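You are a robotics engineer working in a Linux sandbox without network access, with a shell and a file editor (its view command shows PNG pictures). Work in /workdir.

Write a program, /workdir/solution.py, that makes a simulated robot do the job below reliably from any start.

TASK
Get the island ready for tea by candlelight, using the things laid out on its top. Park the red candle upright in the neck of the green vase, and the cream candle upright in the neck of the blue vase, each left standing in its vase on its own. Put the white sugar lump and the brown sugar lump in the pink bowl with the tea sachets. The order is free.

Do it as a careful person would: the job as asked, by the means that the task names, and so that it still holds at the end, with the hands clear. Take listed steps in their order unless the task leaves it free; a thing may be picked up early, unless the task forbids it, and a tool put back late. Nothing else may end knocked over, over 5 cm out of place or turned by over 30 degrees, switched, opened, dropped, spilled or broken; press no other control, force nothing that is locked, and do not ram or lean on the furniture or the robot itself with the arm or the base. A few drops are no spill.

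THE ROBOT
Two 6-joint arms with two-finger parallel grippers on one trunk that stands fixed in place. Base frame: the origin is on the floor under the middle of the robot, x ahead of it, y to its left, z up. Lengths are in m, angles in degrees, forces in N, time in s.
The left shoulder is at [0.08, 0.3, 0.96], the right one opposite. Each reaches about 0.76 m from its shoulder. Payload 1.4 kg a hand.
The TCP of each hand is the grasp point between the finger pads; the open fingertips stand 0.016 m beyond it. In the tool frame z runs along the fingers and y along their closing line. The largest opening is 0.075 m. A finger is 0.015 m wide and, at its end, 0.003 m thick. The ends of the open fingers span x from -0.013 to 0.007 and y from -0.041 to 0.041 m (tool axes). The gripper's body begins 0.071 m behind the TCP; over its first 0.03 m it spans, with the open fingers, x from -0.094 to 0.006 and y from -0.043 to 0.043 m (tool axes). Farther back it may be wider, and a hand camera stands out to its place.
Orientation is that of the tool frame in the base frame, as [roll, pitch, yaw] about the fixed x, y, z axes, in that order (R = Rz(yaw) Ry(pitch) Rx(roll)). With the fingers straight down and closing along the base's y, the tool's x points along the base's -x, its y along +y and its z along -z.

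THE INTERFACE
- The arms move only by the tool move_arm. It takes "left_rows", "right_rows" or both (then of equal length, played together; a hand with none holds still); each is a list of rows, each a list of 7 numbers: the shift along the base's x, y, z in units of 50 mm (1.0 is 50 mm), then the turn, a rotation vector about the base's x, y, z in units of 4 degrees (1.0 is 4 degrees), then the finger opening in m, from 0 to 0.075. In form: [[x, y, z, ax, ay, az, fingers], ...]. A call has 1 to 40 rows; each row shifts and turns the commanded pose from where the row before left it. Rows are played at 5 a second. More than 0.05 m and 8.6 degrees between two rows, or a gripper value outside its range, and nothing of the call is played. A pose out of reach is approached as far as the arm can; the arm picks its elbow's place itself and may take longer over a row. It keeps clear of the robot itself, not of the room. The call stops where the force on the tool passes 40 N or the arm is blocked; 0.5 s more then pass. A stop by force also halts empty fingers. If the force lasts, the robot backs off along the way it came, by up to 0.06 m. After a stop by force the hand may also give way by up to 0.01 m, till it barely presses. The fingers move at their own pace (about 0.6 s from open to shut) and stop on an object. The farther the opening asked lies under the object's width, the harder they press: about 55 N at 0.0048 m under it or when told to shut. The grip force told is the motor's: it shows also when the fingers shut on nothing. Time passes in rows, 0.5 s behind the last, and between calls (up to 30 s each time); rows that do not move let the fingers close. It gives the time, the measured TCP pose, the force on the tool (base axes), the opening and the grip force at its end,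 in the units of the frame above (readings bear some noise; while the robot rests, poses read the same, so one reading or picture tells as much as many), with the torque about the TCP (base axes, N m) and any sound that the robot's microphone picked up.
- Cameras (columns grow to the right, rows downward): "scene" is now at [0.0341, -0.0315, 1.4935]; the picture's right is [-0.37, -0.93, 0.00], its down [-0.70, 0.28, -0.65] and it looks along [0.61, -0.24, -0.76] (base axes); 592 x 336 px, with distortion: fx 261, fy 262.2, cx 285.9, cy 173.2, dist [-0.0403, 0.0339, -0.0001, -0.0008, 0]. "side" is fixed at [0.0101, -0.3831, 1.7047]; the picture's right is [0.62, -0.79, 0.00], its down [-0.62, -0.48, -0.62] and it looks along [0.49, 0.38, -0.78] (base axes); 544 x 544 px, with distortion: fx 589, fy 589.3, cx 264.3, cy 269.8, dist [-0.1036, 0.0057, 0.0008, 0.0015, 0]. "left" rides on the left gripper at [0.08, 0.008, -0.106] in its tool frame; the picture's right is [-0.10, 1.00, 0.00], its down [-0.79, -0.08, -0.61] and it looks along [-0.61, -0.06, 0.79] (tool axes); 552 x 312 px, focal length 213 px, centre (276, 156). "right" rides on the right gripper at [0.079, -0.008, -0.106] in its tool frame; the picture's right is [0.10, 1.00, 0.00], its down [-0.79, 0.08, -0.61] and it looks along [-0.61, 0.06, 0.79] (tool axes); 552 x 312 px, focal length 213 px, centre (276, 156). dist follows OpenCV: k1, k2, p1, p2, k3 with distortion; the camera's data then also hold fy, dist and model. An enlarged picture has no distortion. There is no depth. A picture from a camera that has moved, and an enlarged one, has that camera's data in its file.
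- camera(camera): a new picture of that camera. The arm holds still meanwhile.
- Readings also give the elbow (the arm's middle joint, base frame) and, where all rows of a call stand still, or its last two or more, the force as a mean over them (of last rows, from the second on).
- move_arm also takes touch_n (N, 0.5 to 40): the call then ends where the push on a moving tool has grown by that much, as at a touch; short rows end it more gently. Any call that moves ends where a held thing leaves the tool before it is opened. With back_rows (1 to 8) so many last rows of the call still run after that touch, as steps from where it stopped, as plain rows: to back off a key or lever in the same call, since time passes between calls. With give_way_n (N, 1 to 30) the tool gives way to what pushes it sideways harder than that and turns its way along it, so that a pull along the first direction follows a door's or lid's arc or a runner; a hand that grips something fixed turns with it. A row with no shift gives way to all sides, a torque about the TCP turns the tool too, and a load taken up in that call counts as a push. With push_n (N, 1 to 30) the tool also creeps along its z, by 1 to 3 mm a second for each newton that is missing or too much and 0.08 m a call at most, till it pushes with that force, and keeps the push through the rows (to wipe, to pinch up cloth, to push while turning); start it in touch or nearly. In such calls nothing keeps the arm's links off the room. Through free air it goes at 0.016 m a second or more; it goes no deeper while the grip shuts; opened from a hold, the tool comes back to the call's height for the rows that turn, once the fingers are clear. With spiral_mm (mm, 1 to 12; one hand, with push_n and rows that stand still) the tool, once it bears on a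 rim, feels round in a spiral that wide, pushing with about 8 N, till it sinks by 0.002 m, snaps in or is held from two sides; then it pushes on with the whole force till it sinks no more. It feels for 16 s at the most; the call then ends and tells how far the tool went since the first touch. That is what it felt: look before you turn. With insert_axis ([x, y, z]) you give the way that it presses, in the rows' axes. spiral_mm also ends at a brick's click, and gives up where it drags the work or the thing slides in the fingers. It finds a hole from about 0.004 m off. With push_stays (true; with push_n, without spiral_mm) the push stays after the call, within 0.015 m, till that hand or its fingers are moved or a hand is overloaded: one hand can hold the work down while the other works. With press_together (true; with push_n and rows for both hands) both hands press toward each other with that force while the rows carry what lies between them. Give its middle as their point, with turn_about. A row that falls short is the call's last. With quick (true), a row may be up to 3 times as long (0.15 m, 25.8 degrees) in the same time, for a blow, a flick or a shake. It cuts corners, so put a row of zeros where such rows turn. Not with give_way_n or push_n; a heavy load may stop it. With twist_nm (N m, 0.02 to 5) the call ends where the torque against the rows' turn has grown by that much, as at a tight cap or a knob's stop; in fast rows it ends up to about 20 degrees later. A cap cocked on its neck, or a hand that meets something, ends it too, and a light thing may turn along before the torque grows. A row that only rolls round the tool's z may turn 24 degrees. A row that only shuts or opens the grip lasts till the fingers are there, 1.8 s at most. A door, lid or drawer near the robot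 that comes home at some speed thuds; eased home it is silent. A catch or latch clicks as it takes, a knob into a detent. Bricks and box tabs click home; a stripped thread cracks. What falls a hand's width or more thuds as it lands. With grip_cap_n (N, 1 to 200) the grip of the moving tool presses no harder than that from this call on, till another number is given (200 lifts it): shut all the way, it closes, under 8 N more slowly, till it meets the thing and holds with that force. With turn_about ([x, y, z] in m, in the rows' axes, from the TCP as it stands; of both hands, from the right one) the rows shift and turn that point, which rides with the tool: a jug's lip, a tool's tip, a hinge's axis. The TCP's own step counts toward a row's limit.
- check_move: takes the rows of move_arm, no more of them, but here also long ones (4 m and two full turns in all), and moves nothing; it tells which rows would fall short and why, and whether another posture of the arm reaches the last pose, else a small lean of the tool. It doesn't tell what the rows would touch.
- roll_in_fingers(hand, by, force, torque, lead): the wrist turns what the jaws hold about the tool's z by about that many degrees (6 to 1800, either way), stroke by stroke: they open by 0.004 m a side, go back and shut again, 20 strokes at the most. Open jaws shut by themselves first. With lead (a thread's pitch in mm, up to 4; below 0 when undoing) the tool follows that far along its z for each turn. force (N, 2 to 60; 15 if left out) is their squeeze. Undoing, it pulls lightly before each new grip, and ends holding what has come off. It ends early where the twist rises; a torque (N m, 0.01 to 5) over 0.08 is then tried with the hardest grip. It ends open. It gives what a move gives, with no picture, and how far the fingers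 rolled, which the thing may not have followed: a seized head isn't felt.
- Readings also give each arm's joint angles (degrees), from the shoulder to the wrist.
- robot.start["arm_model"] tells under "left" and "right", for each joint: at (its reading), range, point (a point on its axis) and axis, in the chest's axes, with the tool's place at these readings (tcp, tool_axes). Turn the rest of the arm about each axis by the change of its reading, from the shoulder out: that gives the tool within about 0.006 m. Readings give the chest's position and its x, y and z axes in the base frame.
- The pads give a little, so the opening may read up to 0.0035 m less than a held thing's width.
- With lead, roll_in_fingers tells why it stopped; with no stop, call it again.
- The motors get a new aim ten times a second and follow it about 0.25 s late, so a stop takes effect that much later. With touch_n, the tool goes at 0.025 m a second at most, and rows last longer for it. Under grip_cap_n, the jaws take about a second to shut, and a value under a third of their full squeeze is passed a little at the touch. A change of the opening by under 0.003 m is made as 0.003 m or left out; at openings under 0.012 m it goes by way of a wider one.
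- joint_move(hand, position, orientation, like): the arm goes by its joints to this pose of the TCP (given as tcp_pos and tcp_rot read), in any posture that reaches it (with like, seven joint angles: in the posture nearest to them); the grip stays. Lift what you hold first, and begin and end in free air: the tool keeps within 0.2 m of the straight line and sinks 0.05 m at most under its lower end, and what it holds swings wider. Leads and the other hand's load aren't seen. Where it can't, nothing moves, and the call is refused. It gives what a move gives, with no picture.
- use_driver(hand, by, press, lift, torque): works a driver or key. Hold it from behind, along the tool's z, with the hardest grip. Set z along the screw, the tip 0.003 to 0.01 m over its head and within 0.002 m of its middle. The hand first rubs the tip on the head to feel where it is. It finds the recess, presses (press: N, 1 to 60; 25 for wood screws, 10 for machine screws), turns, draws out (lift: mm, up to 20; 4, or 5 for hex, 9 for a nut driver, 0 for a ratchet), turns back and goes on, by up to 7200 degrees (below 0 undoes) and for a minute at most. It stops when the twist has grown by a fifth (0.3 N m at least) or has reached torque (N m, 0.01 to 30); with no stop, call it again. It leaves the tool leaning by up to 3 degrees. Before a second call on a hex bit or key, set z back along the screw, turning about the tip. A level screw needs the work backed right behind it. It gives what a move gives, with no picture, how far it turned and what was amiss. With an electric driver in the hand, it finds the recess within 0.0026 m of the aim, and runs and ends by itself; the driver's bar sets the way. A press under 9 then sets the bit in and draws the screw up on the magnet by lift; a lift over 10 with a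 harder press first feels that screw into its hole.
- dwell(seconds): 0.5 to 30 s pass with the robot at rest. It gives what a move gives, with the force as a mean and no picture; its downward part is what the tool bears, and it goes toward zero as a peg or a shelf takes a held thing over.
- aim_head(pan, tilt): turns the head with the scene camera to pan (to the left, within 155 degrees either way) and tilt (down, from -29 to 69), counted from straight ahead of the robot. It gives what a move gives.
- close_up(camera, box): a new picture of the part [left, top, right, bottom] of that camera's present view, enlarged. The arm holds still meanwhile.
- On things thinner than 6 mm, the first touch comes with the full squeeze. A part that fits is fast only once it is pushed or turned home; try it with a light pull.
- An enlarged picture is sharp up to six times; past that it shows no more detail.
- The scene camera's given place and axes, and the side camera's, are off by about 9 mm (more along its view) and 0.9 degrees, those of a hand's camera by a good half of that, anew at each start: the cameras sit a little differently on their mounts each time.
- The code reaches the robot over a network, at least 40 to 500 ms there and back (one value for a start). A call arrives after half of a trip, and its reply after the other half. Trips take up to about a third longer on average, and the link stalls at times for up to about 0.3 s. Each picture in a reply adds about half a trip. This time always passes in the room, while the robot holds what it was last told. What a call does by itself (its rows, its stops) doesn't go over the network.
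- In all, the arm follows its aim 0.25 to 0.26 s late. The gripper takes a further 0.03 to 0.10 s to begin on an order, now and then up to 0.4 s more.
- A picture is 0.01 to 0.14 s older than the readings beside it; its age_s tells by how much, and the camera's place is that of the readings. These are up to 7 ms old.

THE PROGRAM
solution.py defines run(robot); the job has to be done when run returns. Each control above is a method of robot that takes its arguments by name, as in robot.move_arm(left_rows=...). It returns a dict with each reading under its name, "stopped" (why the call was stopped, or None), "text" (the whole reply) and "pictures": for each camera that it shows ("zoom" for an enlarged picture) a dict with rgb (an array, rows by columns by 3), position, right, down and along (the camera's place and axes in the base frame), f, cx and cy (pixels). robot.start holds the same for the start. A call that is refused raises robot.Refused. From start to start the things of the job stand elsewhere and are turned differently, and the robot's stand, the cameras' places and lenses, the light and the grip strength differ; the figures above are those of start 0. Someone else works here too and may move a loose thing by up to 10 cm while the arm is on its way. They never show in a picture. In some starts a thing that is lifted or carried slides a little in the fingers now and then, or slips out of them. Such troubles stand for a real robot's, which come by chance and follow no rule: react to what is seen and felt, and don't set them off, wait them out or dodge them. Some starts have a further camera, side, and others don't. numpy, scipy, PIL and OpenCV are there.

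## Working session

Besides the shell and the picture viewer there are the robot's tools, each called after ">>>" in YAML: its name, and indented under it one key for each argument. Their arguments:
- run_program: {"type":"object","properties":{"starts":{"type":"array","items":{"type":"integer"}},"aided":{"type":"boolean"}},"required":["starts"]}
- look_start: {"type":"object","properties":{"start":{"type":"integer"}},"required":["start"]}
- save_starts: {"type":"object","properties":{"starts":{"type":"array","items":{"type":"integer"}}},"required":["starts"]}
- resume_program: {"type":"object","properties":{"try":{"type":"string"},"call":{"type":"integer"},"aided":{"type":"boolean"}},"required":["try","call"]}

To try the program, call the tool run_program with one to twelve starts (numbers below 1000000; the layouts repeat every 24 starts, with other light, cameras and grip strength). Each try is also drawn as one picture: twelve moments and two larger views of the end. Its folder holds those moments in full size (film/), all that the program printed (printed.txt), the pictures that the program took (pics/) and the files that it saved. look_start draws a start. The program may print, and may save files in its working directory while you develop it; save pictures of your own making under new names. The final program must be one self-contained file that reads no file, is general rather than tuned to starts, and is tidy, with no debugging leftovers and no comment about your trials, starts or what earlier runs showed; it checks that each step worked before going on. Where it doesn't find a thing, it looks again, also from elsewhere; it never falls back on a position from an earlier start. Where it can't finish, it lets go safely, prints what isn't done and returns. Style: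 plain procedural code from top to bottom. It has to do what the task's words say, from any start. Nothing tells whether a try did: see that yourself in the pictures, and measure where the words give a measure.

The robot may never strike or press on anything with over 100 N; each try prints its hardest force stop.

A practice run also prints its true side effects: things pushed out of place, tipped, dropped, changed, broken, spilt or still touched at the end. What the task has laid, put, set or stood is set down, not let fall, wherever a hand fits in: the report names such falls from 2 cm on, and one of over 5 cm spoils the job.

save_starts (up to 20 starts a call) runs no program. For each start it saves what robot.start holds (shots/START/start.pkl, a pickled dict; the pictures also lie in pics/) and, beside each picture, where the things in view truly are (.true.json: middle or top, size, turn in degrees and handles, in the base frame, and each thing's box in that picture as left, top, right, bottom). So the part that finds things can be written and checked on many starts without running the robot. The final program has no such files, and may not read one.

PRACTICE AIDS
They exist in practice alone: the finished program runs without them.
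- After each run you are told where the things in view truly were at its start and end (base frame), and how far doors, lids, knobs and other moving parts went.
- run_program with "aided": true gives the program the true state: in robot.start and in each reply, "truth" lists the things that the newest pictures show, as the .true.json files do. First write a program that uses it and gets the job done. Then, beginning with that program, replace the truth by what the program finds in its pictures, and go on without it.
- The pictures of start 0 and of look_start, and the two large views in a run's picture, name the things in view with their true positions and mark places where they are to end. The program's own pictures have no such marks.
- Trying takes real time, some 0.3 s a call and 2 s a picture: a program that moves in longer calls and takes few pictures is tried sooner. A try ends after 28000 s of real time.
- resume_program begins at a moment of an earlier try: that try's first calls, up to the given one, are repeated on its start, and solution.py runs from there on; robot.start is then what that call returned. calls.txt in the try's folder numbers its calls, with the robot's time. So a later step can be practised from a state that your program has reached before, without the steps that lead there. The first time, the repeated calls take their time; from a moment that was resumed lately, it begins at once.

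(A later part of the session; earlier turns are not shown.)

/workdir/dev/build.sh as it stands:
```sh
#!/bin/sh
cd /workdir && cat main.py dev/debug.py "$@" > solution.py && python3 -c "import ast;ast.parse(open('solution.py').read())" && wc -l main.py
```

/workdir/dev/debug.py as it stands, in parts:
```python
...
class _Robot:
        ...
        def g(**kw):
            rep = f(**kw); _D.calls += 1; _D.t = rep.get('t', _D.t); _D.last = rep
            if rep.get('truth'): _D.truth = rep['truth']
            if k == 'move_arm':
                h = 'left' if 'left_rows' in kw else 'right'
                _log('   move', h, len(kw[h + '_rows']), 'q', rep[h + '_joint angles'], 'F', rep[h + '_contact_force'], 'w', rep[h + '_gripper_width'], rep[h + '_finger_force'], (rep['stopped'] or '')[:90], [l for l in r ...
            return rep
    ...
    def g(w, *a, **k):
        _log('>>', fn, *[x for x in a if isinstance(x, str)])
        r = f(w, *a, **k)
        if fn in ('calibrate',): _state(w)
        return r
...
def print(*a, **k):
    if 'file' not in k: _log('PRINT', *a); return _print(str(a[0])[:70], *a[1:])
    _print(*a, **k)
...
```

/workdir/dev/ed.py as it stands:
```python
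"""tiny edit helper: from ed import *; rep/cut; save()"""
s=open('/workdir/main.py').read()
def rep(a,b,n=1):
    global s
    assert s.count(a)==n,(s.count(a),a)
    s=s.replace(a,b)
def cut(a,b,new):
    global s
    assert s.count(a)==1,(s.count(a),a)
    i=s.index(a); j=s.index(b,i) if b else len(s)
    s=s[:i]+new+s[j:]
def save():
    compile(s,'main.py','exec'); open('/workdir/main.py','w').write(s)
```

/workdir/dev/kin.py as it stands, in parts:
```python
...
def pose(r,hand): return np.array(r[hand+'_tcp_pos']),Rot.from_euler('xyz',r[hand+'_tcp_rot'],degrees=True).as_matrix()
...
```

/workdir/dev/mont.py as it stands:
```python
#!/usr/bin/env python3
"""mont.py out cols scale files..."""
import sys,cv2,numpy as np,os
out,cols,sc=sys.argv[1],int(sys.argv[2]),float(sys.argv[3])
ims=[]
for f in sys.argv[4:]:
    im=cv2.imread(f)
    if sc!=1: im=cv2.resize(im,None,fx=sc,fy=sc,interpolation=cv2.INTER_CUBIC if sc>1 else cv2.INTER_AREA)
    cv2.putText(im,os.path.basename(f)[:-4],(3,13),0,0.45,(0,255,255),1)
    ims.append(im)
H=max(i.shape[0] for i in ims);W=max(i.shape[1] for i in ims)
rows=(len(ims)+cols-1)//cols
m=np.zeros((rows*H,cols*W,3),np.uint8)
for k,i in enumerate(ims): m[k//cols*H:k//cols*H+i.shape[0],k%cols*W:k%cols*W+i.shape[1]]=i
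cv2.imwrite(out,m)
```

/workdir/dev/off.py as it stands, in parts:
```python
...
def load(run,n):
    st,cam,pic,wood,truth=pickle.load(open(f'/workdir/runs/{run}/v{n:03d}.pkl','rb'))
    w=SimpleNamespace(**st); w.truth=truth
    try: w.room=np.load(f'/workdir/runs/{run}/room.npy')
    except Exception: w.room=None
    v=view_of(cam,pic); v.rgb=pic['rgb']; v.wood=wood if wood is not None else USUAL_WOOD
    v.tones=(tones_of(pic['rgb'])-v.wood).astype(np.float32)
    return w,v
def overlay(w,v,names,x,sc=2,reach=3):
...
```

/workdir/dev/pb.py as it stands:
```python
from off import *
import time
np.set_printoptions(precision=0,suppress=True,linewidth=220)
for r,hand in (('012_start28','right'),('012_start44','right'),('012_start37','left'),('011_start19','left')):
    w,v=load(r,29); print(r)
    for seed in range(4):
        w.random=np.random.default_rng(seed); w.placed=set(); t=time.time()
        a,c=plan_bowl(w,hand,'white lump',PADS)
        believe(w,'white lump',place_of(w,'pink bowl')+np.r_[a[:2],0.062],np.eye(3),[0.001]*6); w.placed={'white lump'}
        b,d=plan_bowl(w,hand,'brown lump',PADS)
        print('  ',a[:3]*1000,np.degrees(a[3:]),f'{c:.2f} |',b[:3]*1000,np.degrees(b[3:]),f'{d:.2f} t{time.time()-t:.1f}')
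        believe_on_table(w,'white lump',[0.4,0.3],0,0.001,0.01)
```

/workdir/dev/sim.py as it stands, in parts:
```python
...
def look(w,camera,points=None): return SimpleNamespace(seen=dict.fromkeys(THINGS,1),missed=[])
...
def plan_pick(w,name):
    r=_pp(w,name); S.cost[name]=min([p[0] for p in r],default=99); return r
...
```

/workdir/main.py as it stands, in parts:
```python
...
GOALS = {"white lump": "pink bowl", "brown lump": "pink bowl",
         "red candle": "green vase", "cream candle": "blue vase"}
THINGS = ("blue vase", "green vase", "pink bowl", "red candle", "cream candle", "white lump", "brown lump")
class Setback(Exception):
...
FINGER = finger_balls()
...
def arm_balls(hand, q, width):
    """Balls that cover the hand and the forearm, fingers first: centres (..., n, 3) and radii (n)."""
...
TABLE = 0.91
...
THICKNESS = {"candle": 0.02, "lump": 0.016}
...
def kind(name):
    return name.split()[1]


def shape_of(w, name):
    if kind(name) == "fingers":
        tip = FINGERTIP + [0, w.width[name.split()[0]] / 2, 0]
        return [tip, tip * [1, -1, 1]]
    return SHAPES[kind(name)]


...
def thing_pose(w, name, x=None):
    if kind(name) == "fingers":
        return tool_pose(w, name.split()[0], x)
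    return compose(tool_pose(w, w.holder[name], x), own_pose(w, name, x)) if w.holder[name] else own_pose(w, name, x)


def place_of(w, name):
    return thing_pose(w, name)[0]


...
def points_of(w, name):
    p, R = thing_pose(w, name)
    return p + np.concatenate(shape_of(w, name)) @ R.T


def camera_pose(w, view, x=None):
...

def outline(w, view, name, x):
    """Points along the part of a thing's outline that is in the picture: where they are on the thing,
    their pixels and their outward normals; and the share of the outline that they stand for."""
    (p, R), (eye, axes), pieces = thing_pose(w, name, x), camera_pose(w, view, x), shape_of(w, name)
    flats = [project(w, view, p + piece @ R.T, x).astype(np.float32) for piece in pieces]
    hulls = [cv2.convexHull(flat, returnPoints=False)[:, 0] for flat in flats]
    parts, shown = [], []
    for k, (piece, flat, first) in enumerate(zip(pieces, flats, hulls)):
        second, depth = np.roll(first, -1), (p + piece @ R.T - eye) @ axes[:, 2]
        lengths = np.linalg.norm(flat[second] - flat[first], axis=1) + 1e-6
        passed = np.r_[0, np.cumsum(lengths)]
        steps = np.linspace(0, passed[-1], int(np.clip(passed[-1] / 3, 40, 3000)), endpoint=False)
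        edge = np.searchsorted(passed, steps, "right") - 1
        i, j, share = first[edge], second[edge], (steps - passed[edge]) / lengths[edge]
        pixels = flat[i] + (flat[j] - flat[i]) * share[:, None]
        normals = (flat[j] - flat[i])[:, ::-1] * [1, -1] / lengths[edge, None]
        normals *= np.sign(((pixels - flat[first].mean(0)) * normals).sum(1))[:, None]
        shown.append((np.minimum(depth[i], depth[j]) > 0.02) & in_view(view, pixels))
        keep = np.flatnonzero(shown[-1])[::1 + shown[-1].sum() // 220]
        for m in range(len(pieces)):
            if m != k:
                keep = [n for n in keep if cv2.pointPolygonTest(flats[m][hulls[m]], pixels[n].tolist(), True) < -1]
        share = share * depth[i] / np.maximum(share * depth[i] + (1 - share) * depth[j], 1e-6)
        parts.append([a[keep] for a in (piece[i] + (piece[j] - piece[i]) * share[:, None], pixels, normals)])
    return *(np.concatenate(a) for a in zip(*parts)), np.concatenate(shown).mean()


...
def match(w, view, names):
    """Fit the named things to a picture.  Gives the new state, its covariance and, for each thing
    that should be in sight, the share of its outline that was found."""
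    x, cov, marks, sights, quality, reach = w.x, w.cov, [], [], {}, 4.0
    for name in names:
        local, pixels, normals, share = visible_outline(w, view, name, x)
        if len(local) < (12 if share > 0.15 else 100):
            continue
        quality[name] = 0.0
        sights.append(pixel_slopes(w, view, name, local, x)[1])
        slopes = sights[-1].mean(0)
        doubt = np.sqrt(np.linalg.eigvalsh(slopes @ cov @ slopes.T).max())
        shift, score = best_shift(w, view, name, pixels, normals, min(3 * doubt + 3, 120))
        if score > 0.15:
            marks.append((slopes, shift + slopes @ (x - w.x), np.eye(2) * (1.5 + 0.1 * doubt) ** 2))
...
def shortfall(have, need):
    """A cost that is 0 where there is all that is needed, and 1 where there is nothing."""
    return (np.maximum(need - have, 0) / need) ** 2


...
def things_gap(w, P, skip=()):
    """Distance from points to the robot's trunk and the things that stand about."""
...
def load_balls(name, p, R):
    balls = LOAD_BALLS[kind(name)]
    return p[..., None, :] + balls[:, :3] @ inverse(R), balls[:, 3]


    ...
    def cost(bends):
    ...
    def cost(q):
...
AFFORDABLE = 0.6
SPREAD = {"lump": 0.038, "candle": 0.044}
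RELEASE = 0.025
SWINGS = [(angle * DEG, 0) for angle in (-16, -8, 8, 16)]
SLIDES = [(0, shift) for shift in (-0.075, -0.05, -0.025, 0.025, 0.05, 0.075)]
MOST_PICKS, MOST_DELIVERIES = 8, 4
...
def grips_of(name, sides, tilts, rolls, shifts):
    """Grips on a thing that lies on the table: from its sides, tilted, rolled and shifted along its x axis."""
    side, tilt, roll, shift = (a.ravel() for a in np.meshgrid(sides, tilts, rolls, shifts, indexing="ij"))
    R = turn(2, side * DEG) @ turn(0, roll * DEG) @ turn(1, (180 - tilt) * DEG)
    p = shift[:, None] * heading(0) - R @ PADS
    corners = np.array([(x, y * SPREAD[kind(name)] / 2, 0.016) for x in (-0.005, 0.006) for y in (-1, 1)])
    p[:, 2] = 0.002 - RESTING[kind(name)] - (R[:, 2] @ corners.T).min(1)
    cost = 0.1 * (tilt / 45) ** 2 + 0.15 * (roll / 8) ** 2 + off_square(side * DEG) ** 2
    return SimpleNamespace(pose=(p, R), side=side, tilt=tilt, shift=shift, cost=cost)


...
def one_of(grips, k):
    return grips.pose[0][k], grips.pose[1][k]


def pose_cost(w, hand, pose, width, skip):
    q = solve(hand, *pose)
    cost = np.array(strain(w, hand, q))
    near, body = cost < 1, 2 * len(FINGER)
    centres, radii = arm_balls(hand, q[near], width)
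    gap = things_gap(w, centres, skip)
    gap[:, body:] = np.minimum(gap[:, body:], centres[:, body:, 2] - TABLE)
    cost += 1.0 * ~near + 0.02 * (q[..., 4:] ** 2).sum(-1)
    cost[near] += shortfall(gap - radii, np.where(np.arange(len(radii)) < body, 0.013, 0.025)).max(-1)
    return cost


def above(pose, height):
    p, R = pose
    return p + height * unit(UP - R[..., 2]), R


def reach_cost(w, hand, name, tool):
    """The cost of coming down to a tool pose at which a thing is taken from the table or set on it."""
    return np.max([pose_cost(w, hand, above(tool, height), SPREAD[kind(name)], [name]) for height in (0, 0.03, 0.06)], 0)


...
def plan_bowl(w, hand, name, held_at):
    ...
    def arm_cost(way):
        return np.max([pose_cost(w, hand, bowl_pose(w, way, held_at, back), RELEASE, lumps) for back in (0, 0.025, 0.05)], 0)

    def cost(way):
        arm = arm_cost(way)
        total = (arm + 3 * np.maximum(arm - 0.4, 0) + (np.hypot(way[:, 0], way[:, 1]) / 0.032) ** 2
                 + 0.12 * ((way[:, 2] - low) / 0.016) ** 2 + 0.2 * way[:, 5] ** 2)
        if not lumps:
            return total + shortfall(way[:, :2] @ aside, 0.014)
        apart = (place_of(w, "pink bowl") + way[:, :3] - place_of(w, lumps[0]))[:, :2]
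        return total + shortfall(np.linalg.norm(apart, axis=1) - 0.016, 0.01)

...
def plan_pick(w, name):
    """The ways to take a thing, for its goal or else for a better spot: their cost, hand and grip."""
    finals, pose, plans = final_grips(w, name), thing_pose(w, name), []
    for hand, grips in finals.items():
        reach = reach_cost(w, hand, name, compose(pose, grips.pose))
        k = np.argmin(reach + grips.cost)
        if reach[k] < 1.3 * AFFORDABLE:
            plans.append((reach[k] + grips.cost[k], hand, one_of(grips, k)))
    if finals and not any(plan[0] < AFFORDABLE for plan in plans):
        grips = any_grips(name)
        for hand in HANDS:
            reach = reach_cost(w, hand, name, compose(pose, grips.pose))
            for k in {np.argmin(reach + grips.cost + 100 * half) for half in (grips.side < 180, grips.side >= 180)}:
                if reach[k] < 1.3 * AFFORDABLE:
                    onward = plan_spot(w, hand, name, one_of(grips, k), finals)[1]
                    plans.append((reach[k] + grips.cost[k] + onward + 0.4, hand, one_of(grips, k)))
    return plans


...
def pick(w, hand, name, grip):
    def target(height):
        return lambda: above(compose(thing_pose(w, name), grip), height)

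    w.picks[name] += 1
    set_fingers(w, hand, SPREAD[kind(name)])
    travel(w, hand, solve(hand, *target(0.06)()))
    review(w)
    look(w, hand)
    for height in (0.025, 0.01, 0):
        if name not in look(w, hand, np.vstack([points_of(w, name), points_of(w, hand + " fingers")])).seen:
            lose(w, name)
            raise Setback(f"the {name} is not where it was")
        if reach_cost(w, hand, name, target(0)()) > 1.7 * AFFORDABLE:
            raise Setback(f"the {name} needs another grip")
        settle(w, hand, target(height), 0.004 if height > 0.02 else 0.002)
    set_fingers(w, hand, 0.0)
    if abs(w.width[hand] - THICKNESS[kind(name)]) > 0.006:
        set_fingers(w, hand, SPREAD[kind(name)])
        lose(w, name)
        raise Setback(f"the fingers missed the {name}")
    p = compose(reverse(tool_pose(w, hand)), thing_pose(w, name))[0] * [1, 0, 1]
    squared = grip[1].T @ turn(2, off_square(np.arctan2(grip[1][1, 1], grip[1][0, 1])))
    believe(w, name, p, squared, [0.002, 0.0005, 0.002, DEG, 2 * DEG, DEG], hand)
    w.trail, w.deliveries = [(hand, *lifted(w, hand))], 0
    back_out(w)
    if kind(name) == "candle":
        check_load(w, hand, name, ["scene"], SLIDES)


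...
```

View /tmp/v/a.png

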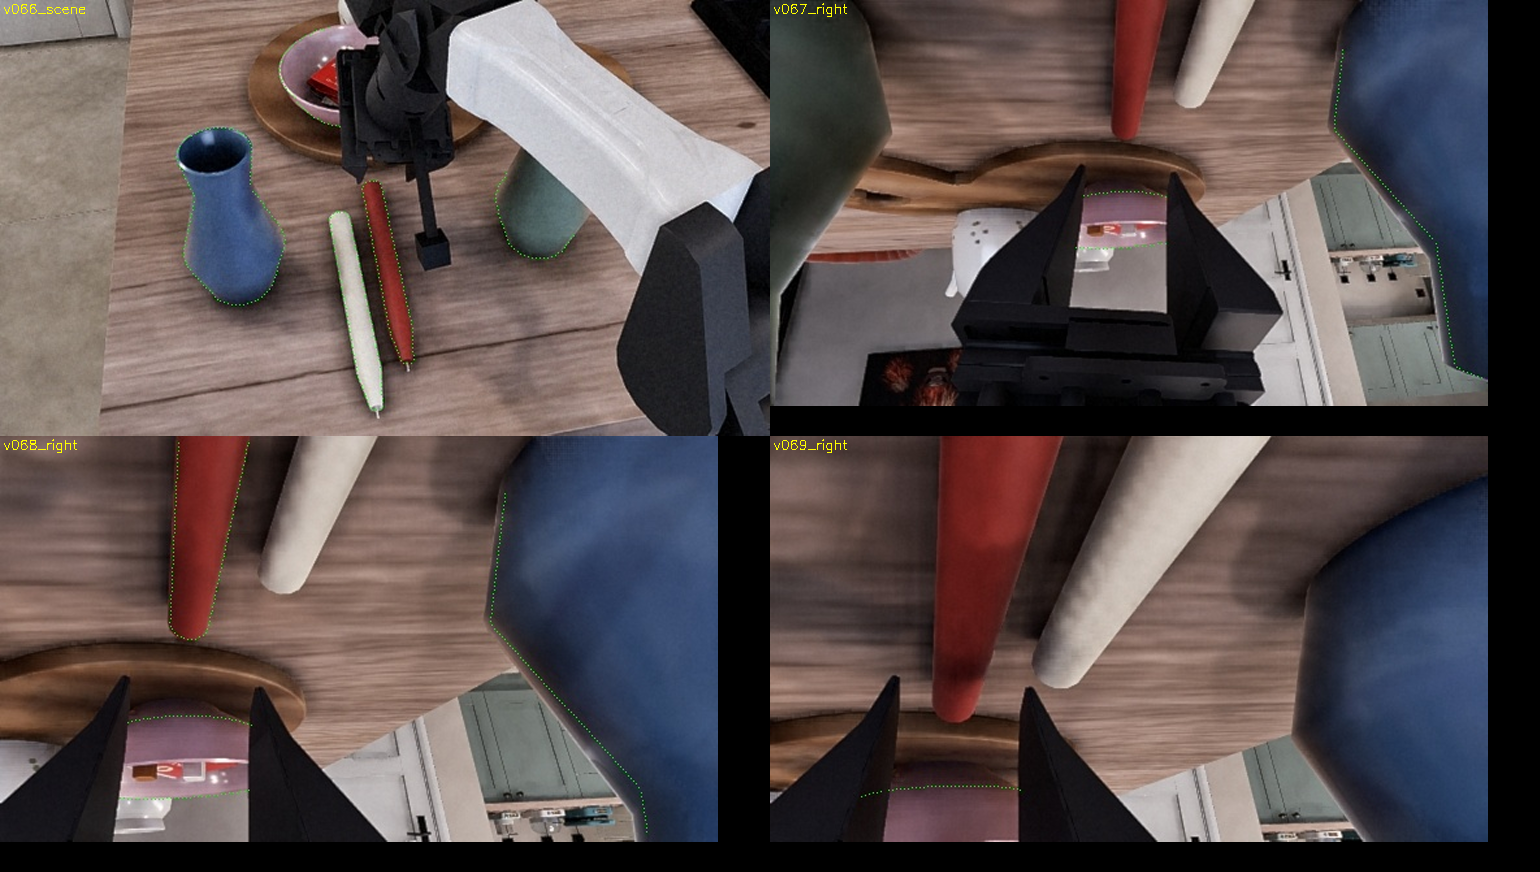

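```bash
cd /workdir/dev && python - <<'E'
from ed import *
rep('''def outline(w, view, name, x):''','''def in_front(piece, depth):
    """A convex piece without its part that lies next to the lens or behind it."""
    kept = depth > 0.025
    share = (0.025 - depth[~kept, None]) / (depth[kept] - depth[~kept, None])
    cuts = piece[~kept, None] + share[..., None] * (piece[kept] - piece[~kept, None])
    return np.vstack([piece[kept], cuts.reshape(-1, 3)]) if kept.any() else piece


def outline(w, view, name, x):''')
rep('''    (p, R), (eye, axes), pieces = thing_pose(w, name, x), camera_pose(w, view, x), shape_of(w, name)
''','''    (p, R), (eye, axes) = thing_pose(w, name, x), camera_pose(w, view, x)
    pieces = [in_front(piece, (p + piece @ R.T - eye) @ axes[:, 2]) for piece in shape_of(w, name)]
''')
rep('''    near, body = cost < 1, 2 * len(FINGER)
    centres, radii = arm_balls(hand, q[near], width)
    gap = things_gap(w, centres, skip)
    gap[:, body:] = np.minimum(gap[:, body:], centres[:, body:, 2] - TABLE)
    cost += 1.0 * ~near + 0.02 * (q[..., 4:] ** 2).sum(-1)
    cost[near] += shortfall(gap - radii, np.where(np.arange(len(radii)) < body, 0.013, 0.025)).max(-1)
    return cost
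''','''    near, loose = cost < 1, GOALS.keys() - w.placed
    centres, radii = arm_balls(hand, q[near], width)
    finger = np.arange(len(radii)) < 2 * len(FINGER)
    gap = np.minimum(things_gap(w, centres, {*skip, *loose}), np.where(finger, 1, centres[..., 2] - TABLE))
    loose_gap = things_gap(w, centres, {*skip, *(THINGS - loose)})
    bump, nudge = shortfall(np.array([gap, loose_gap]) - radii, np.where(finger, 0.013, 0.025)).max(-1)
    cost += 1.0 * ~near + 0.02 * (q[..., 4:] ** 2).sum(-1)
    cost[near] = np.maximum(cost[near] + bump, 0.7 * np.tanh(nudge / 1.2))
    return cost
'''.replace("{*skip, *(THINGS - loose)}","{*skip, *w.placed, *GOALS.values()}"))
rep('''def pose_cost(w, hand, pose, width, skip):
''','''def spread(w, name):
    """How wide the fingers open around a thing: less where it lies close to another."""
    centres, radii = load_balls(name, *thing_pose(w, name))
    return THICKNESS[kind(name)] + np.clip((things_gap(w, centres, [name]) - radii).min() - 0.004, 0.008, 0.024)


def steep(cost):
    return cost + 4 * np.maximum(cost - 0.4, 0)


def pose_cost(w, hand, pose, width, skip):
    """The cost of a tool pose.  Nudging a thing that is still to be moved never rules a pose out."""
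''')
rep('''    return np.max([pose_cost(w, hand, above(tool, height), SPREAD[kind(name)], [name]) for height in (0, 0.03, 0.06)], 0)''',
'''    width = spread(w, name)
    return np.max([pose_cost(w, hand, above(tool, height), width, [name]) for height in (0, 0.03, 0.06)], 0)''')
rep('''SPREAD = {"lump": 0.038, "candle": 0.044}
''','')
rep('(x, y * SPREAD[kind(name)] / 2, 0.016) for x in (-0.005, 0.006) for y in (-1, 1)','(x, y, 0.016) for x in (-0.005, 0.006) for y in (-0.021, 0.021)')
rep('SPREAD[kind(name)]','spread(w, name)',3)
rep('''        arm = arm_cost(way)
        total = (arm + 3 * np.maximum(arm - 0.4, 0) + (np.hypot(way[:, 0], way[:, 1]) / 0.032) ** 2
                 + 0.12 * ((way[:, 2] - low) / 0.016) ** 2 + 0.2 * way[:, 5] ** 2)
        if not lumps:
            return total + shortfall(way[:, :2] @ aside, 0.014)
        apart = (place_of(w, "pink bowl") + way[:, :3] - place_of(w, lumps[0]))[:, :2]
''','''        rests = way[:, :2] + ROCKING * way[:, 5:] * aside
        total = (steep(arm_cost(way)) + (np.linalg.norm(rests, axis=1) / 0.032) ** 2
                 + 0.12 * ((way[:, 2] - low) / 0.016) ** 2 + 0.4 * way[:, 5] ** 2)
        if not lumps:
            return total + shortfall(rests @ aside, 0.014)
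        apart = way[:, :2] + (place_of(w, "pink bowl") - place_of(w, lumps[0]))[:2]
''')
rep('''RELEASE = 0.025
''','''RELEASE = 0.025
ROCKING = 0.016  # how far a tilted lump rocks sideways as it lands, in m a radian
''')
rep('''        k = np.argmin(reach + grips.cost)
        if reach[k] < 1.3 * AFFORDABLE:
            plans.append((reach[k] + grips.cost[k], hand, one_of(grips, k)))
''','''        k = np.argmin(steep(reach) + grips.cost)
        if reach[k] < 1.3 * AFFORDABLE:
            plans.append((steep(reach[k]) + grips.cost[k], hand, one_of(grips, k)))
''')
rep('np.argmin(reach + grips.cost + 100 * half)','np.argmin(steep(reach) + grips.cost + 100 * half)')
rep('plans.append((reach[k] + grips.cost[k] + onward + 0.4,','plans.append((steep(reach[k]) + grips.cost[k] + onward + 0.4,')
rep('''        if name not in look(w, hand, np.vstack([points_of(w, name), points_of(w, hand + " fingers")])).seen:
''','''        points = np.vstack([points_of(w, name), points_of(w, hand + " fingers")])
        if not any(name in look(w, camera, points).seen for camera in (hand, "scene")):
''')
save()
E
python - <<'E'
from off import *
import time
for n in (67,68,69):
    w,v=load('013_start40',n); t=time.time(); x,cov,q=match(w,v,['red candle','cream candle','blue vase','green vase','pink bowl']); print(q,time.time()-t)
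    cv2.imwrite(f'/tmp/v/{n}.png',overlay(w,v,list(q),x,1))
w,v=load('013_start40',65); print(spread(w,'red candle'))
for name in ('red candle','cream candle'):
    print(name,[(round(c,2),h,(g[0]*1000).round()) for c,h,g in plan_pick(w,name)])
E
python mont.py /tmp/v/a.png 3 1 /tmp/v/67.png /tmp/v/68.png /tmp/v/69.png; python pb.py; sed -n 1,80p sim.py
```

```text
{'blue vase': np.float64(0.797979797979798), 'pink bowl': np.float64(0.9782608695652174)} 0.056104421615600586
{'red candle': np.float64(1.0), 'blue vase': np.float64(0.6597938144329897), 'pink bowl': np.float64(1.0)} 0.0740501880645752
{'red candle': np.float64(1.0), 'cream candle': np.float64(0.7622950819672131), 'pink bowl': np.float64(0.9210526315789473)} 0.09482073783874512
0.028
red candle [(np.float64(0.95), 'left', array([53., -0.,  8.])), (np.float64(0.65), 'right', array([ 5., -0.,  9.]))]
cream candle [(np.float64(0.97), 'left', array([ 7., -0.,  8.])), (np.float64(0.68), 'right', array([ 4., -0.,  9.]))]
012_start28
   [-13.  13.  77.] [ 17.  19. -15.] 0.06 | [ -7. -12.  79.] [ 7. 19. 22.] 0.05 t0.7
   [-13.  13.  78.] [ 18.  19. -15.] 0.05 | [ -6. -12.  80.] [ 7. 19. 23.] 0.04 t0.7
   [-12.  14.  81.] [ 17.  18. -20.] 0.02 | [ -7. -11.  79.] [ 7. 19. 22.] 0.05 t0.7
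   [-13.  13.  78.] [ 18.  19. -15.] 0.05 | [ -7. -12.  82.] [15. 18.  1.] 0.10 t0.7
012_start44
   [-16.  12.  82.] [ 23.  16. -18.] 0.09 | [ -8. -11.  82.] [ 14.  15. -19.] 0.12 t0.7
   [-16.  12.  82.] [ 22.  16. -18.] 0.08 | [ -9. -12.  82.] [ 3. 16. 25.] 0.14 t0.7
   [-16.  12.  82.] [ 22.  16. -18.] 0.08 | [ -8. -12.  82.] [ 3. 16. 25.] 0.17 t0.7
   [-16.  12.  82.] [ 22.  16. -18.] 0.08 | [ -8. -11.  82.] [ 14.  15. -19.] 0.13 t0.7
012_start37
   [-16.   7.  82.] [-9. 14. 21.] 0.20 | [-13. -17.  82.] [-10.  12.  21.] 0.38 t0.7
   [-16.   7.  82.] [-8. 14. 21.] 0.19 | [-12. -17.  82.] [-9. 12. 21.] 0.39 t0.7
   [-16.   7.  82.] [-9. 14. 21.] 0.20 | [-15. -17.  82.] [-5. 12. 19.] 0.40 t0.7
   [-15.   7.  82.] [-8. 14. 21.] 0.21 | [-15. -18.  82.] [-6. 13. 19.] 0.39 t0.7
011_start19
   [-1. 12. 75.] [ 3. 25. -0.] 0.00 | [ -1. -13.  77.] [ 8. 26. 11.] 0.01 t0.8
   [-1. 12. 75.] [ 1. 25.  0.] 0.00 | [  1. -13.  77.] [ 3. 26. 12.] 0.01 t0.8
   [-1. 12. 75.] [-6. 25. -0.] 0.00 | [  1. -13.  77.] [-6. 25. 12.] 0.01 t0.9
   [-1. 12. 75.] [ 4. 25.  0.] 0.00 | [  1. -13.  78.] [ 1. 25. 13.] 0.01 t0.8
"""kinematic dry run with perfect perception: python3 sim.py seed0 n [layouts]"""
import os; os.environ['OMP_NUM_THREADS']='1'; os.environ['OPENBLAS_NUM_THREADS']='1'
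from plantest import *
import traceback
S=SimpleNamespace()
def play(w,hand,aims):
    aims=np.atleast_2d(aims); q=aims+joint_error(w,hand)
    if S.mode=='travel':
        c=clearance(w,hand,q); S.minc=min(S.minc,c.min())
        if c.min()<.005: S.ev.append('[clr %d at %d/%d ends %d %d]'%(c.min()*1000,c.argmin(),len(c),c[0]*1000,c[-1]*1000))
    S.strain=max(S.strain,strain(w,hand,q).max()); S.rows+=len(aims)+5
    w.read[hand]=w.aim[hand]=aims[-1].copy()
def set_fingers(w,hand,width):
    w.grip[hand]=width; w.width[hand]=width if width>0 else THICKNESS[kind(S.name)]
def look(w,camera,points=None): return SimpleNamespace(seen=dict.fromkeys(THINGS,1),missed=[])
def lose(w,name):
    w.placed.add(name); S.ev.append('OK')
    if kind(name)=='lump':
        d=place_of(w,name)-place_of(w,'pink bowl'); S.ev[-1]+='(%d,%d,%d)'%tuple(d*1000)
        believe(w,name,place_of(w,name)*[1,1,0]+[0,0,.972],np.eye(3),[0]*6)
_pick,_travel,_pp,_sd,_pv=M.pick,M.travel,M.plan_pick,M.set_down,M.stand_in_vase
def pick(w,hand,name,grip):
    S.name=name; S.ev.append('| '+name[0]+kind(name)[0].upper()+'-'+hand[0]+'%.2f/%.2f'%(reach_cost(w,hand,name,compose(thing_pose(w,name),grip)),S.cost[name])); _pick(w,hand,name,grip)
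def travel(w,*a,**k):
    S.mode='travel'
    try: _travel(w,*a,**k)
    finally: S.mode=''
def plan_pick(w,name):
    r=_pp(w,name); S.cost[name]=min([p[0] for p in r],default=99); return r
def set_down(w,hand,name):
    _sd(w,hand,name); S.ev.append('>(%.2f,%.2f)'%tuple(place_of(w,name)[:2]))
for k in 'play set_fingers look lose pick travel plan_pick set_down'.split(): setattr(M,k,globals()[k])
M.survey=M.calibrate=M.check_load=lambda *a:None
M.print=lambda *a:S.ev.append('!!'+' '.join(map(str,a)))
def perturb(w,rng,name,turned):
    p,R=thing_pose(w,name)
    for _ in range(200):
        d=rng.uniform(.04,.1)*heading(rng.uniform(0,6.3)); yaw=np.arctan2(R[1,0],R[0,0])+(rng.uniform(-3.14,3.14) if turned else 0)
        believe_on_table(w,name,p+d,yaw,.001,.01); P=points_of(w,name)
        if room_at(w,P).min()>.015 and things_gap(w,P,[name]).min()>.015: return
    believe(w,name,p,R,[.001]*6)
def sachet(s):
    a=np.radians(46+(45 if s%24 in (19,21) else 0)); c=turn(2,a-np.radians(46))@[.01,.002,0]; l=(BOWL_GRID-c)@turn(2,a)
    return np.where(((abs(l[...,0])<.036)&(abs(l[...,1])<.033))[...,None],[1.,0,0],[0.,0,0])
def trial(s,seed,name=None,turned=False):
    rng=np.random.default_rng(seed); w=world(s); w.robot.Refused=ZeroDivisionError; w.bowl_before=sachet(s); w.aim=dict(w.read); w.random=rng
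    w.head=SimpleNamespace(at=np.array([.03,0,1.49]))
    if name: perturb(w,rng,name,turned)
    S.ev=[]; S.minc=1; S.strain=0; S.rows=0; S.mode=''; S.cost={}
    start={n:place_of(w,n)[:2].round(2) for n in w.turned}
    M.new_world=lambda r:w; t=time.process_time()
    try: M.run(SimpleNamespace(Refused=ZeroDivisionError))
    except Exception: S.ev.append(traceback.format_exc())
    print('GOOD' if len(w.placed)==4 else 'BAD ',s,seed,name,start.get(name,''),'clr%.0f st%.1f t%.0f cpu%.0f'%(S.minc*1000,S.strain,S.rows/5,time.process_time()-t),' '.join(S.ev)[:600],flush=True)
    return w
if __name__=='__main__':
    if sys.argv[1]=='plain':
        for s in map(int,sys.argv[2:]): trial(s,0)
    else:
        for seed in range(int(sys.argv[1]),int(sys.argv[2])):
            rng=np.random.default_rng(seed); s=int(rng.choice([int(a) for a in sys.argv[3:]] or range(24)))
            name=str(rng.choice([n for n in THINGS if n!='pink bowl'])); trial(s,seed,name,rng.random()<.3)
```

View /tmp/v/a.png

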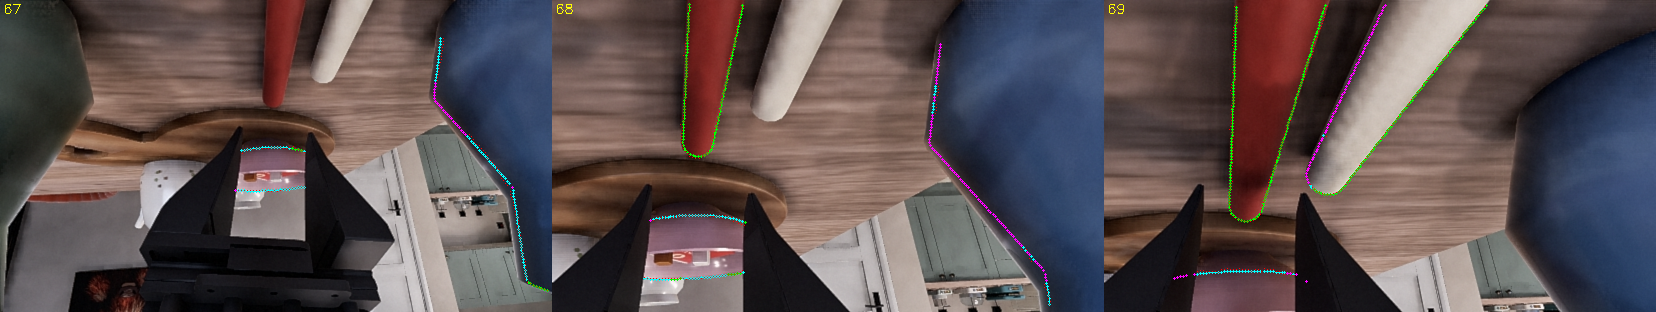

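```bash
cd /workdir/dev && python - <<'E'
from ed import *
rep('(12 if share > 0.15 else 100)','(12 if share > 0.15 else 50)')
rep('.min() - 0.004, 0.008, 0.024)','.min() - 0.002, 0.008, 0.024)')
save()
s=open('sim.py').read()
s=s.replace("things_gap(w,P,[name]).min()>.015: return","GAP[0]<things_gap(w,P,[name]).min()<GAP[1]: return").replace("S=SimpleNamespace()\n","S=SimpleNamespace(); GAP=(.002,.02) if os.environ.get('TIGHT') else (.015,9)\n")
s=s.replace("name=str(rng.choice([n for n in THINGS if n!='pink bowl']))","name=str(rng.choice([n for n in THINGS if n!='pink bowl' and (n in GOALS or GAP[1]>1)]))")
open('sim.py','w').write(s)
E
(TIGHT=1 timeout 560 python sim.py 200 214 > /tmp/s1.txt 2>&1 &); TIGHT=1 timeout 560 python sim.py 214 228 > /tmp/s2.txt 2>&1; sleep 5; cat /tmp/s1.txt /tmp/s2.txt | cut -c1-330
```

```text
GOOD 0 200 white lump [0.54 0.1 ] clr20 st0.2 t331 cpu37 | bL-r0.00/0.06 OK(-10,14,79) | wL-l0.06/0.70 >(0.40,-0.21) | wL-r0.00/0.08 OK(-4,-9,80) | rC-r0.00/0.55 >(0.42,-0.35) | rC-r0.04/0.10 OK | cC-r0.01/0.57 >(0.41,-0.21) | cC-r0.04/0.10 OK
GOOD 7 201 brown lump [ 0.52 -0.31] clr20 st0.0 t275 cpu29 | wL-r0.00/0.15 OK(-11,13,73) | bL-r0.15/0.40 OK(-4,-11,74) | rC-r0.00/0.55 >(0.42,-0.35) | rC-r0.04/0.10 OK | cC-r0.01/0.57 >(0.41,-0.20) | cC-r0.05/0.10 OK
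GOOD 4 202 cream candle [ 0.51 -0.12] clr20 st0.0 t277 cpu28 | wL-r0.02/0.18 OK(-10,14,77) | bL-r0.00/0.08 OK(-4,-11,78) | rC-r0.65/2.19 >(0.43,-0.33) | rC-r0.04/0.10 OK | cC-r0.00/0.56 >(0.42,-0.35) | cC-r0.04/0.10 OK
GOOD 7 203 brown lump [ 0.51 -0.3 ] clr20 st0.0 t278 cpu31 | wL-r0.00/0.15 OK(-11,13,75) | bL-r0.27/0.51 OK(-4,-10,78) | rC-r0.00/0.55 >(0.41,-0.23) | rC-r0.04/0.10 OK | cC-r0.01/0.57 >(0.41,-0.22) | cC-r0.04/0.10 OK
GOOD 17 204 white lump [0.54 0.09] clr20 st0.7 t333 cpu35 | bL-r0.01/0.09 OK(-10,13,74) | wL-l0.17/0.90 >(0.40,-0.23) | wL-r0.04/0.08 OK(-5,-11,78) | rC-r0.00/0.55 >(0.40,-0.37) | rC-r0.04/0.10 OK | cC-r0.01/0.57 >(0.42,-0.35) | cC-r0.04/0.10 OK
GOOD 12 205 brown lump [ 0.43 -0.17] clr20 st0.1 t277 cpu29 | wL-r0.07/0.22 OK(-7,4,76) | bL-r0.13/0.23 OK(-1,-19,79) | rC-r0.00/0.55 >(0.42,-0.35) | rC-r0.04/0.10 OK | cC-r0.01/0.57 >(0.41,-0.21) | cC-r0.04/0.10 OK
GOOD 12 206 brown lump [ 0.49 -0.22] clr20 st0.0 t272 cpu30 | wL-r0.07/0.22 OK(-10,12,79) | bL-r0.08/0.30 OK(-3,-12,76) | rC-r0.00/0.55 >(0.41,-0.36) | rC-r0.04/0.10 OK | cC-r0.01/0.57 >(0.41,-0.21) | cC-r0.04/0.10 OK
GOOD 2 207 cream candle [0.59 0.31] clr20 st0.1 t272 cpu23 | wL-l0.02/0.18 OK(-14,6,81) | bL-l0.00/0.23 OK(-12,-18,81) | rC-l0.00/0.58 >(0.47,0.14) | rC-l0.06/0.13 OK | cC-l0.03/0.72 >(0.48,0.19) | cC-l0.06/0.13 OK
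BAD  21 208 brown lump [0.67 0.04] clr20 st0.1 t211 cpu19 | wL-l0.00/0.12 OK(0,11,71) | cC-l0.07/0.28 OK | rC-r0.00/1.48 >(0.52,0.19) | rC-l0.08/0.34 OK !!not done: the brown lump has not been seen in the pink bowl
GOOD 16 209 cream candle [ 0.49 -0.11] clr20 st0.1 t267 cpu31 | bL-r0.00/0.06 OK(-11,12,75) | cC-r0.27/0.82 >(0.43,-0.34) | wL-r0.02/0.14 OK(-3,-11,79) | cC-r0.05/0.10 OK | rC-r0.00/0.55 >(0.41,-0.20) | rC-r0.04/0.10 OK
GOOD 6 210 white lump [0.5  0.06] clr20 st0.0 t283 cpu29 | wL-r0.25/0.48 OK(-11,13,75) | bL-r0.02/0.18 OK(-3,-10,78) | rC-r0.00/0.55 >(0.41,-0.36) | rC-r0.04/0.10 OK | cC-r0.01/0.57 >(0.41,-0.21) | cC-r0.04/0.10 OK
GOOD 3 211 cream candle [ 0.46 -0.1 ] clr20 st0.0 t270 cpu32 | wL-r0.00/0.15 OK(-10,13,75) | bL-r0.01/0.08 OK(-6,-11,77) | cC-r0.12/0.67 >(0.41,-0.35) | cC-r0.04/0.10 OK | rC-r0.00/0.55 >(0.41,-0.22) | rC-r0.04/0.10 OK
GOOD 0 212 white lump [ 0.52 -0.02] clr20 st0.0 t267 cpu32 | wL-r0.07/0.29 OK(-10,13,75) | bL-r0.00/0.07 OK(-6,-10,77) | rC-r0.00/0.55 >(0.42,-0.34) | rC-r0.04/0.10 OK | cC-r0.01/0.57 >(0.42,-0.35) | cC-r0.05/0.10 OK
GOOD 0 214 red candle [ 0.53 -0.16] clr20 st0.0 t269 cpu28 | wL-r0.02/0.18 OK(-7,4,77) | bL-r0.00/0.07 OK(-2,-19,80) | cC-r0.01/0.57 >(0.42,-0.35) | cC-r0.04/0.10 OK | rC-r0.01/0.65 >(0.41,-0.20) | rC-r0.05/0.10 OK
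GOOD 20 215 brown lump [ 0.5  -0.24] clr20 st0.0 t282 cpu30 | wL-r0.00/0.21 OK(-13,12,78) | bL-r0.13/0.37 OK(-7,-11,79) | rC-r0.00/0.57 >(0.41,-0.21) | rC-r0.05/0.10 OK | cC-r0.01/0.61 >(0.42,-0.20) | cC-r0.05/0.11 OK
GOOD 23 216 brown lump [ 0.51 -0.16] clr20 st0.0 t276 cpu31 | wL-r0.02/0.22 OK(-14,12,81) | bL-r0.24/0.52 OK(-7,-11,75) | rC-r0.00/0.57 >(0.41,-0.35) | rC-r0.04/0.10 OK | cC-r0.01/0.61 >(0.42,-0.22) | cC-r0.05/0.11 OK
GOOD 17 217 brown lump [ 0.46 -0.37] clr20 st0.0 t281 cpu29 | wL-r0.01/0.15 OK(-11,12,74) | bL-r0.01/0.08 OK(-4,-11,77) | rC-r0.00/0.55 >(0.42,-0.34) | rC-r0.04/0.10 OK | cC-r0.01/0.57 >(0.41,-0.21) | cC-r0.04/0.10 OK
GOOD 14 218 brown lump [ 0.43 -0.17] clr20 st0.0 t288 cpu29 | wL-r0.01/0.17 OK(-10,13,75) | bL-r0.08/0.23 OK(-5,-10,80) | rC-r0.00/0.55 >(0.42,-0.35) | rC-r0.04/0.10 OK | cC-r0.01/0.57 >(0.41,-0.22) | cC-r0.04/0.10 OK
GOOD 3 219 white lump [0.38 0.12] clr20 st0.0 t271 cpu29 | wL-r0.00/0.16 OK(-11,12,75) | bL-r0.01/0.08 OK(-3,-11,80) | rC-r0.00/0.55 >(0.41,-0.36) | rC-r0.04/0.10 OK | cC-r0.01/0.57 >(0.42,-0.35) | cC-r0.04/0.10 OK
GOOD 18 220 brown lump [ 0.49 -0.1 ] clr20 st0.0 t281 cpu30 | wL-r0.02/0.17 OK(-10,13,76) | bL-r0.01/0.17 OK(-3,-10,79) | rC-r0.00/0.55 >(0.42,-0.35) | rC-r0.04/0.10 OK | cC-r0.01/0.57 >(0.41,-0.21) | cC-r0.04/0.10 OK
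GOOD 8 221 cream candle [ 0.57 -0.04] clr20 st0.0 t280 cpu31 | wL-r0.01/0.16 OK(-11,12,74) | bL-r0.01/0.17 OK(-3,-11,77) | rC-r0.00/0.55 >(0.40,-0.36) | rC-r0.04/0.10 OK | cC-r0.00/0.77 >(0.41,-0.01) | cC-l0.07/0.14 OK
GOOD 9 222 cream candle [ 0.55 -0.03] clr20 st0.6 t289 cpu30 | wL-r0.00/0.15 OK(-11,12,75) | bL-r0.06/0.16 OK(-4,-11,78) | rC-r0.00/0.55 >(0.41,-0.23) | rC-r0.04/0.10 OK | cC-l0.02/0.83 >(0.44,-0.23) | cC-r0.06/0.12 OK
GOOD 8 223 brown lump [ 0.49 -0.23] clr20 st0.0 t276 cpu29 | wL-r0.01/0.17 OK(-11,12,73) | bL-r0.04/0.25 OK(-3,-11,76) | rC-r0.00/0.55 >(0.42,-0.34) | rC-r0.04/0.10 OK | cC-r0.01/0.57 >(0.41,-0.21) | cC-r0.04/0.10 OK
GOOD 19 224 white lump [0.43 0.07] clr20 st0.1 t300 cpu26 | wL-l0.02/0.12 OK(0,11,73) | cC-l0.07/0.28 OK | bL-r0.15/0.87 >(0.37,0.20) | bL-l0.00/0.05 OK(-1,-13,76) | rC-r0.00/1.49 >(0.52,0.19) | rC-l0.10/0.36 OK
GOOD 20 225 white lump [0.4  0.15] clr20 st0.0 t287 cpu29 | wL-r0.00/0.20 OK(-14,12,80) | bL-r0.08/0.21 OK(-6,-10,81) | rC-r0.00/0.57 >(0.42,-0.24) | rC-r0.04/0.10 OK | cC-r0.01/0.61 >(0.42,-0.21) | cC-r0.05/0.12 OK
GOOD 21 226 white lump [0.49 0.23] clr20 st0.0 t245 cpu23 | bL-l0.00/0.19 OK(0,11,71) | cC-l0.07/0.28 OK | rC-r0.00/1.27 >(0.52,0.18) | rC-l0.09/0.41 OK | wL-l0.60/1.97 OK(0,-13,75)
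GOOD 9 227 cream candle [0.47 0.  ] clr10 st0.0 t284 cpu29 | wL-r0.01/0.16 OK(-11,13,73) | bL-r0.06/0.16 OK(-4,-11,79) | rC-r0.00/0.55 >(0.41,-0.23) | rC-r0.04/0.10 OK | cC-r0.01/0.63 >(0.43,-0.23) | cC-r0.05/0.11 OK
```

```bash
cd /workdir && sh dev/build.sh
```

```text
1535 main.py
```

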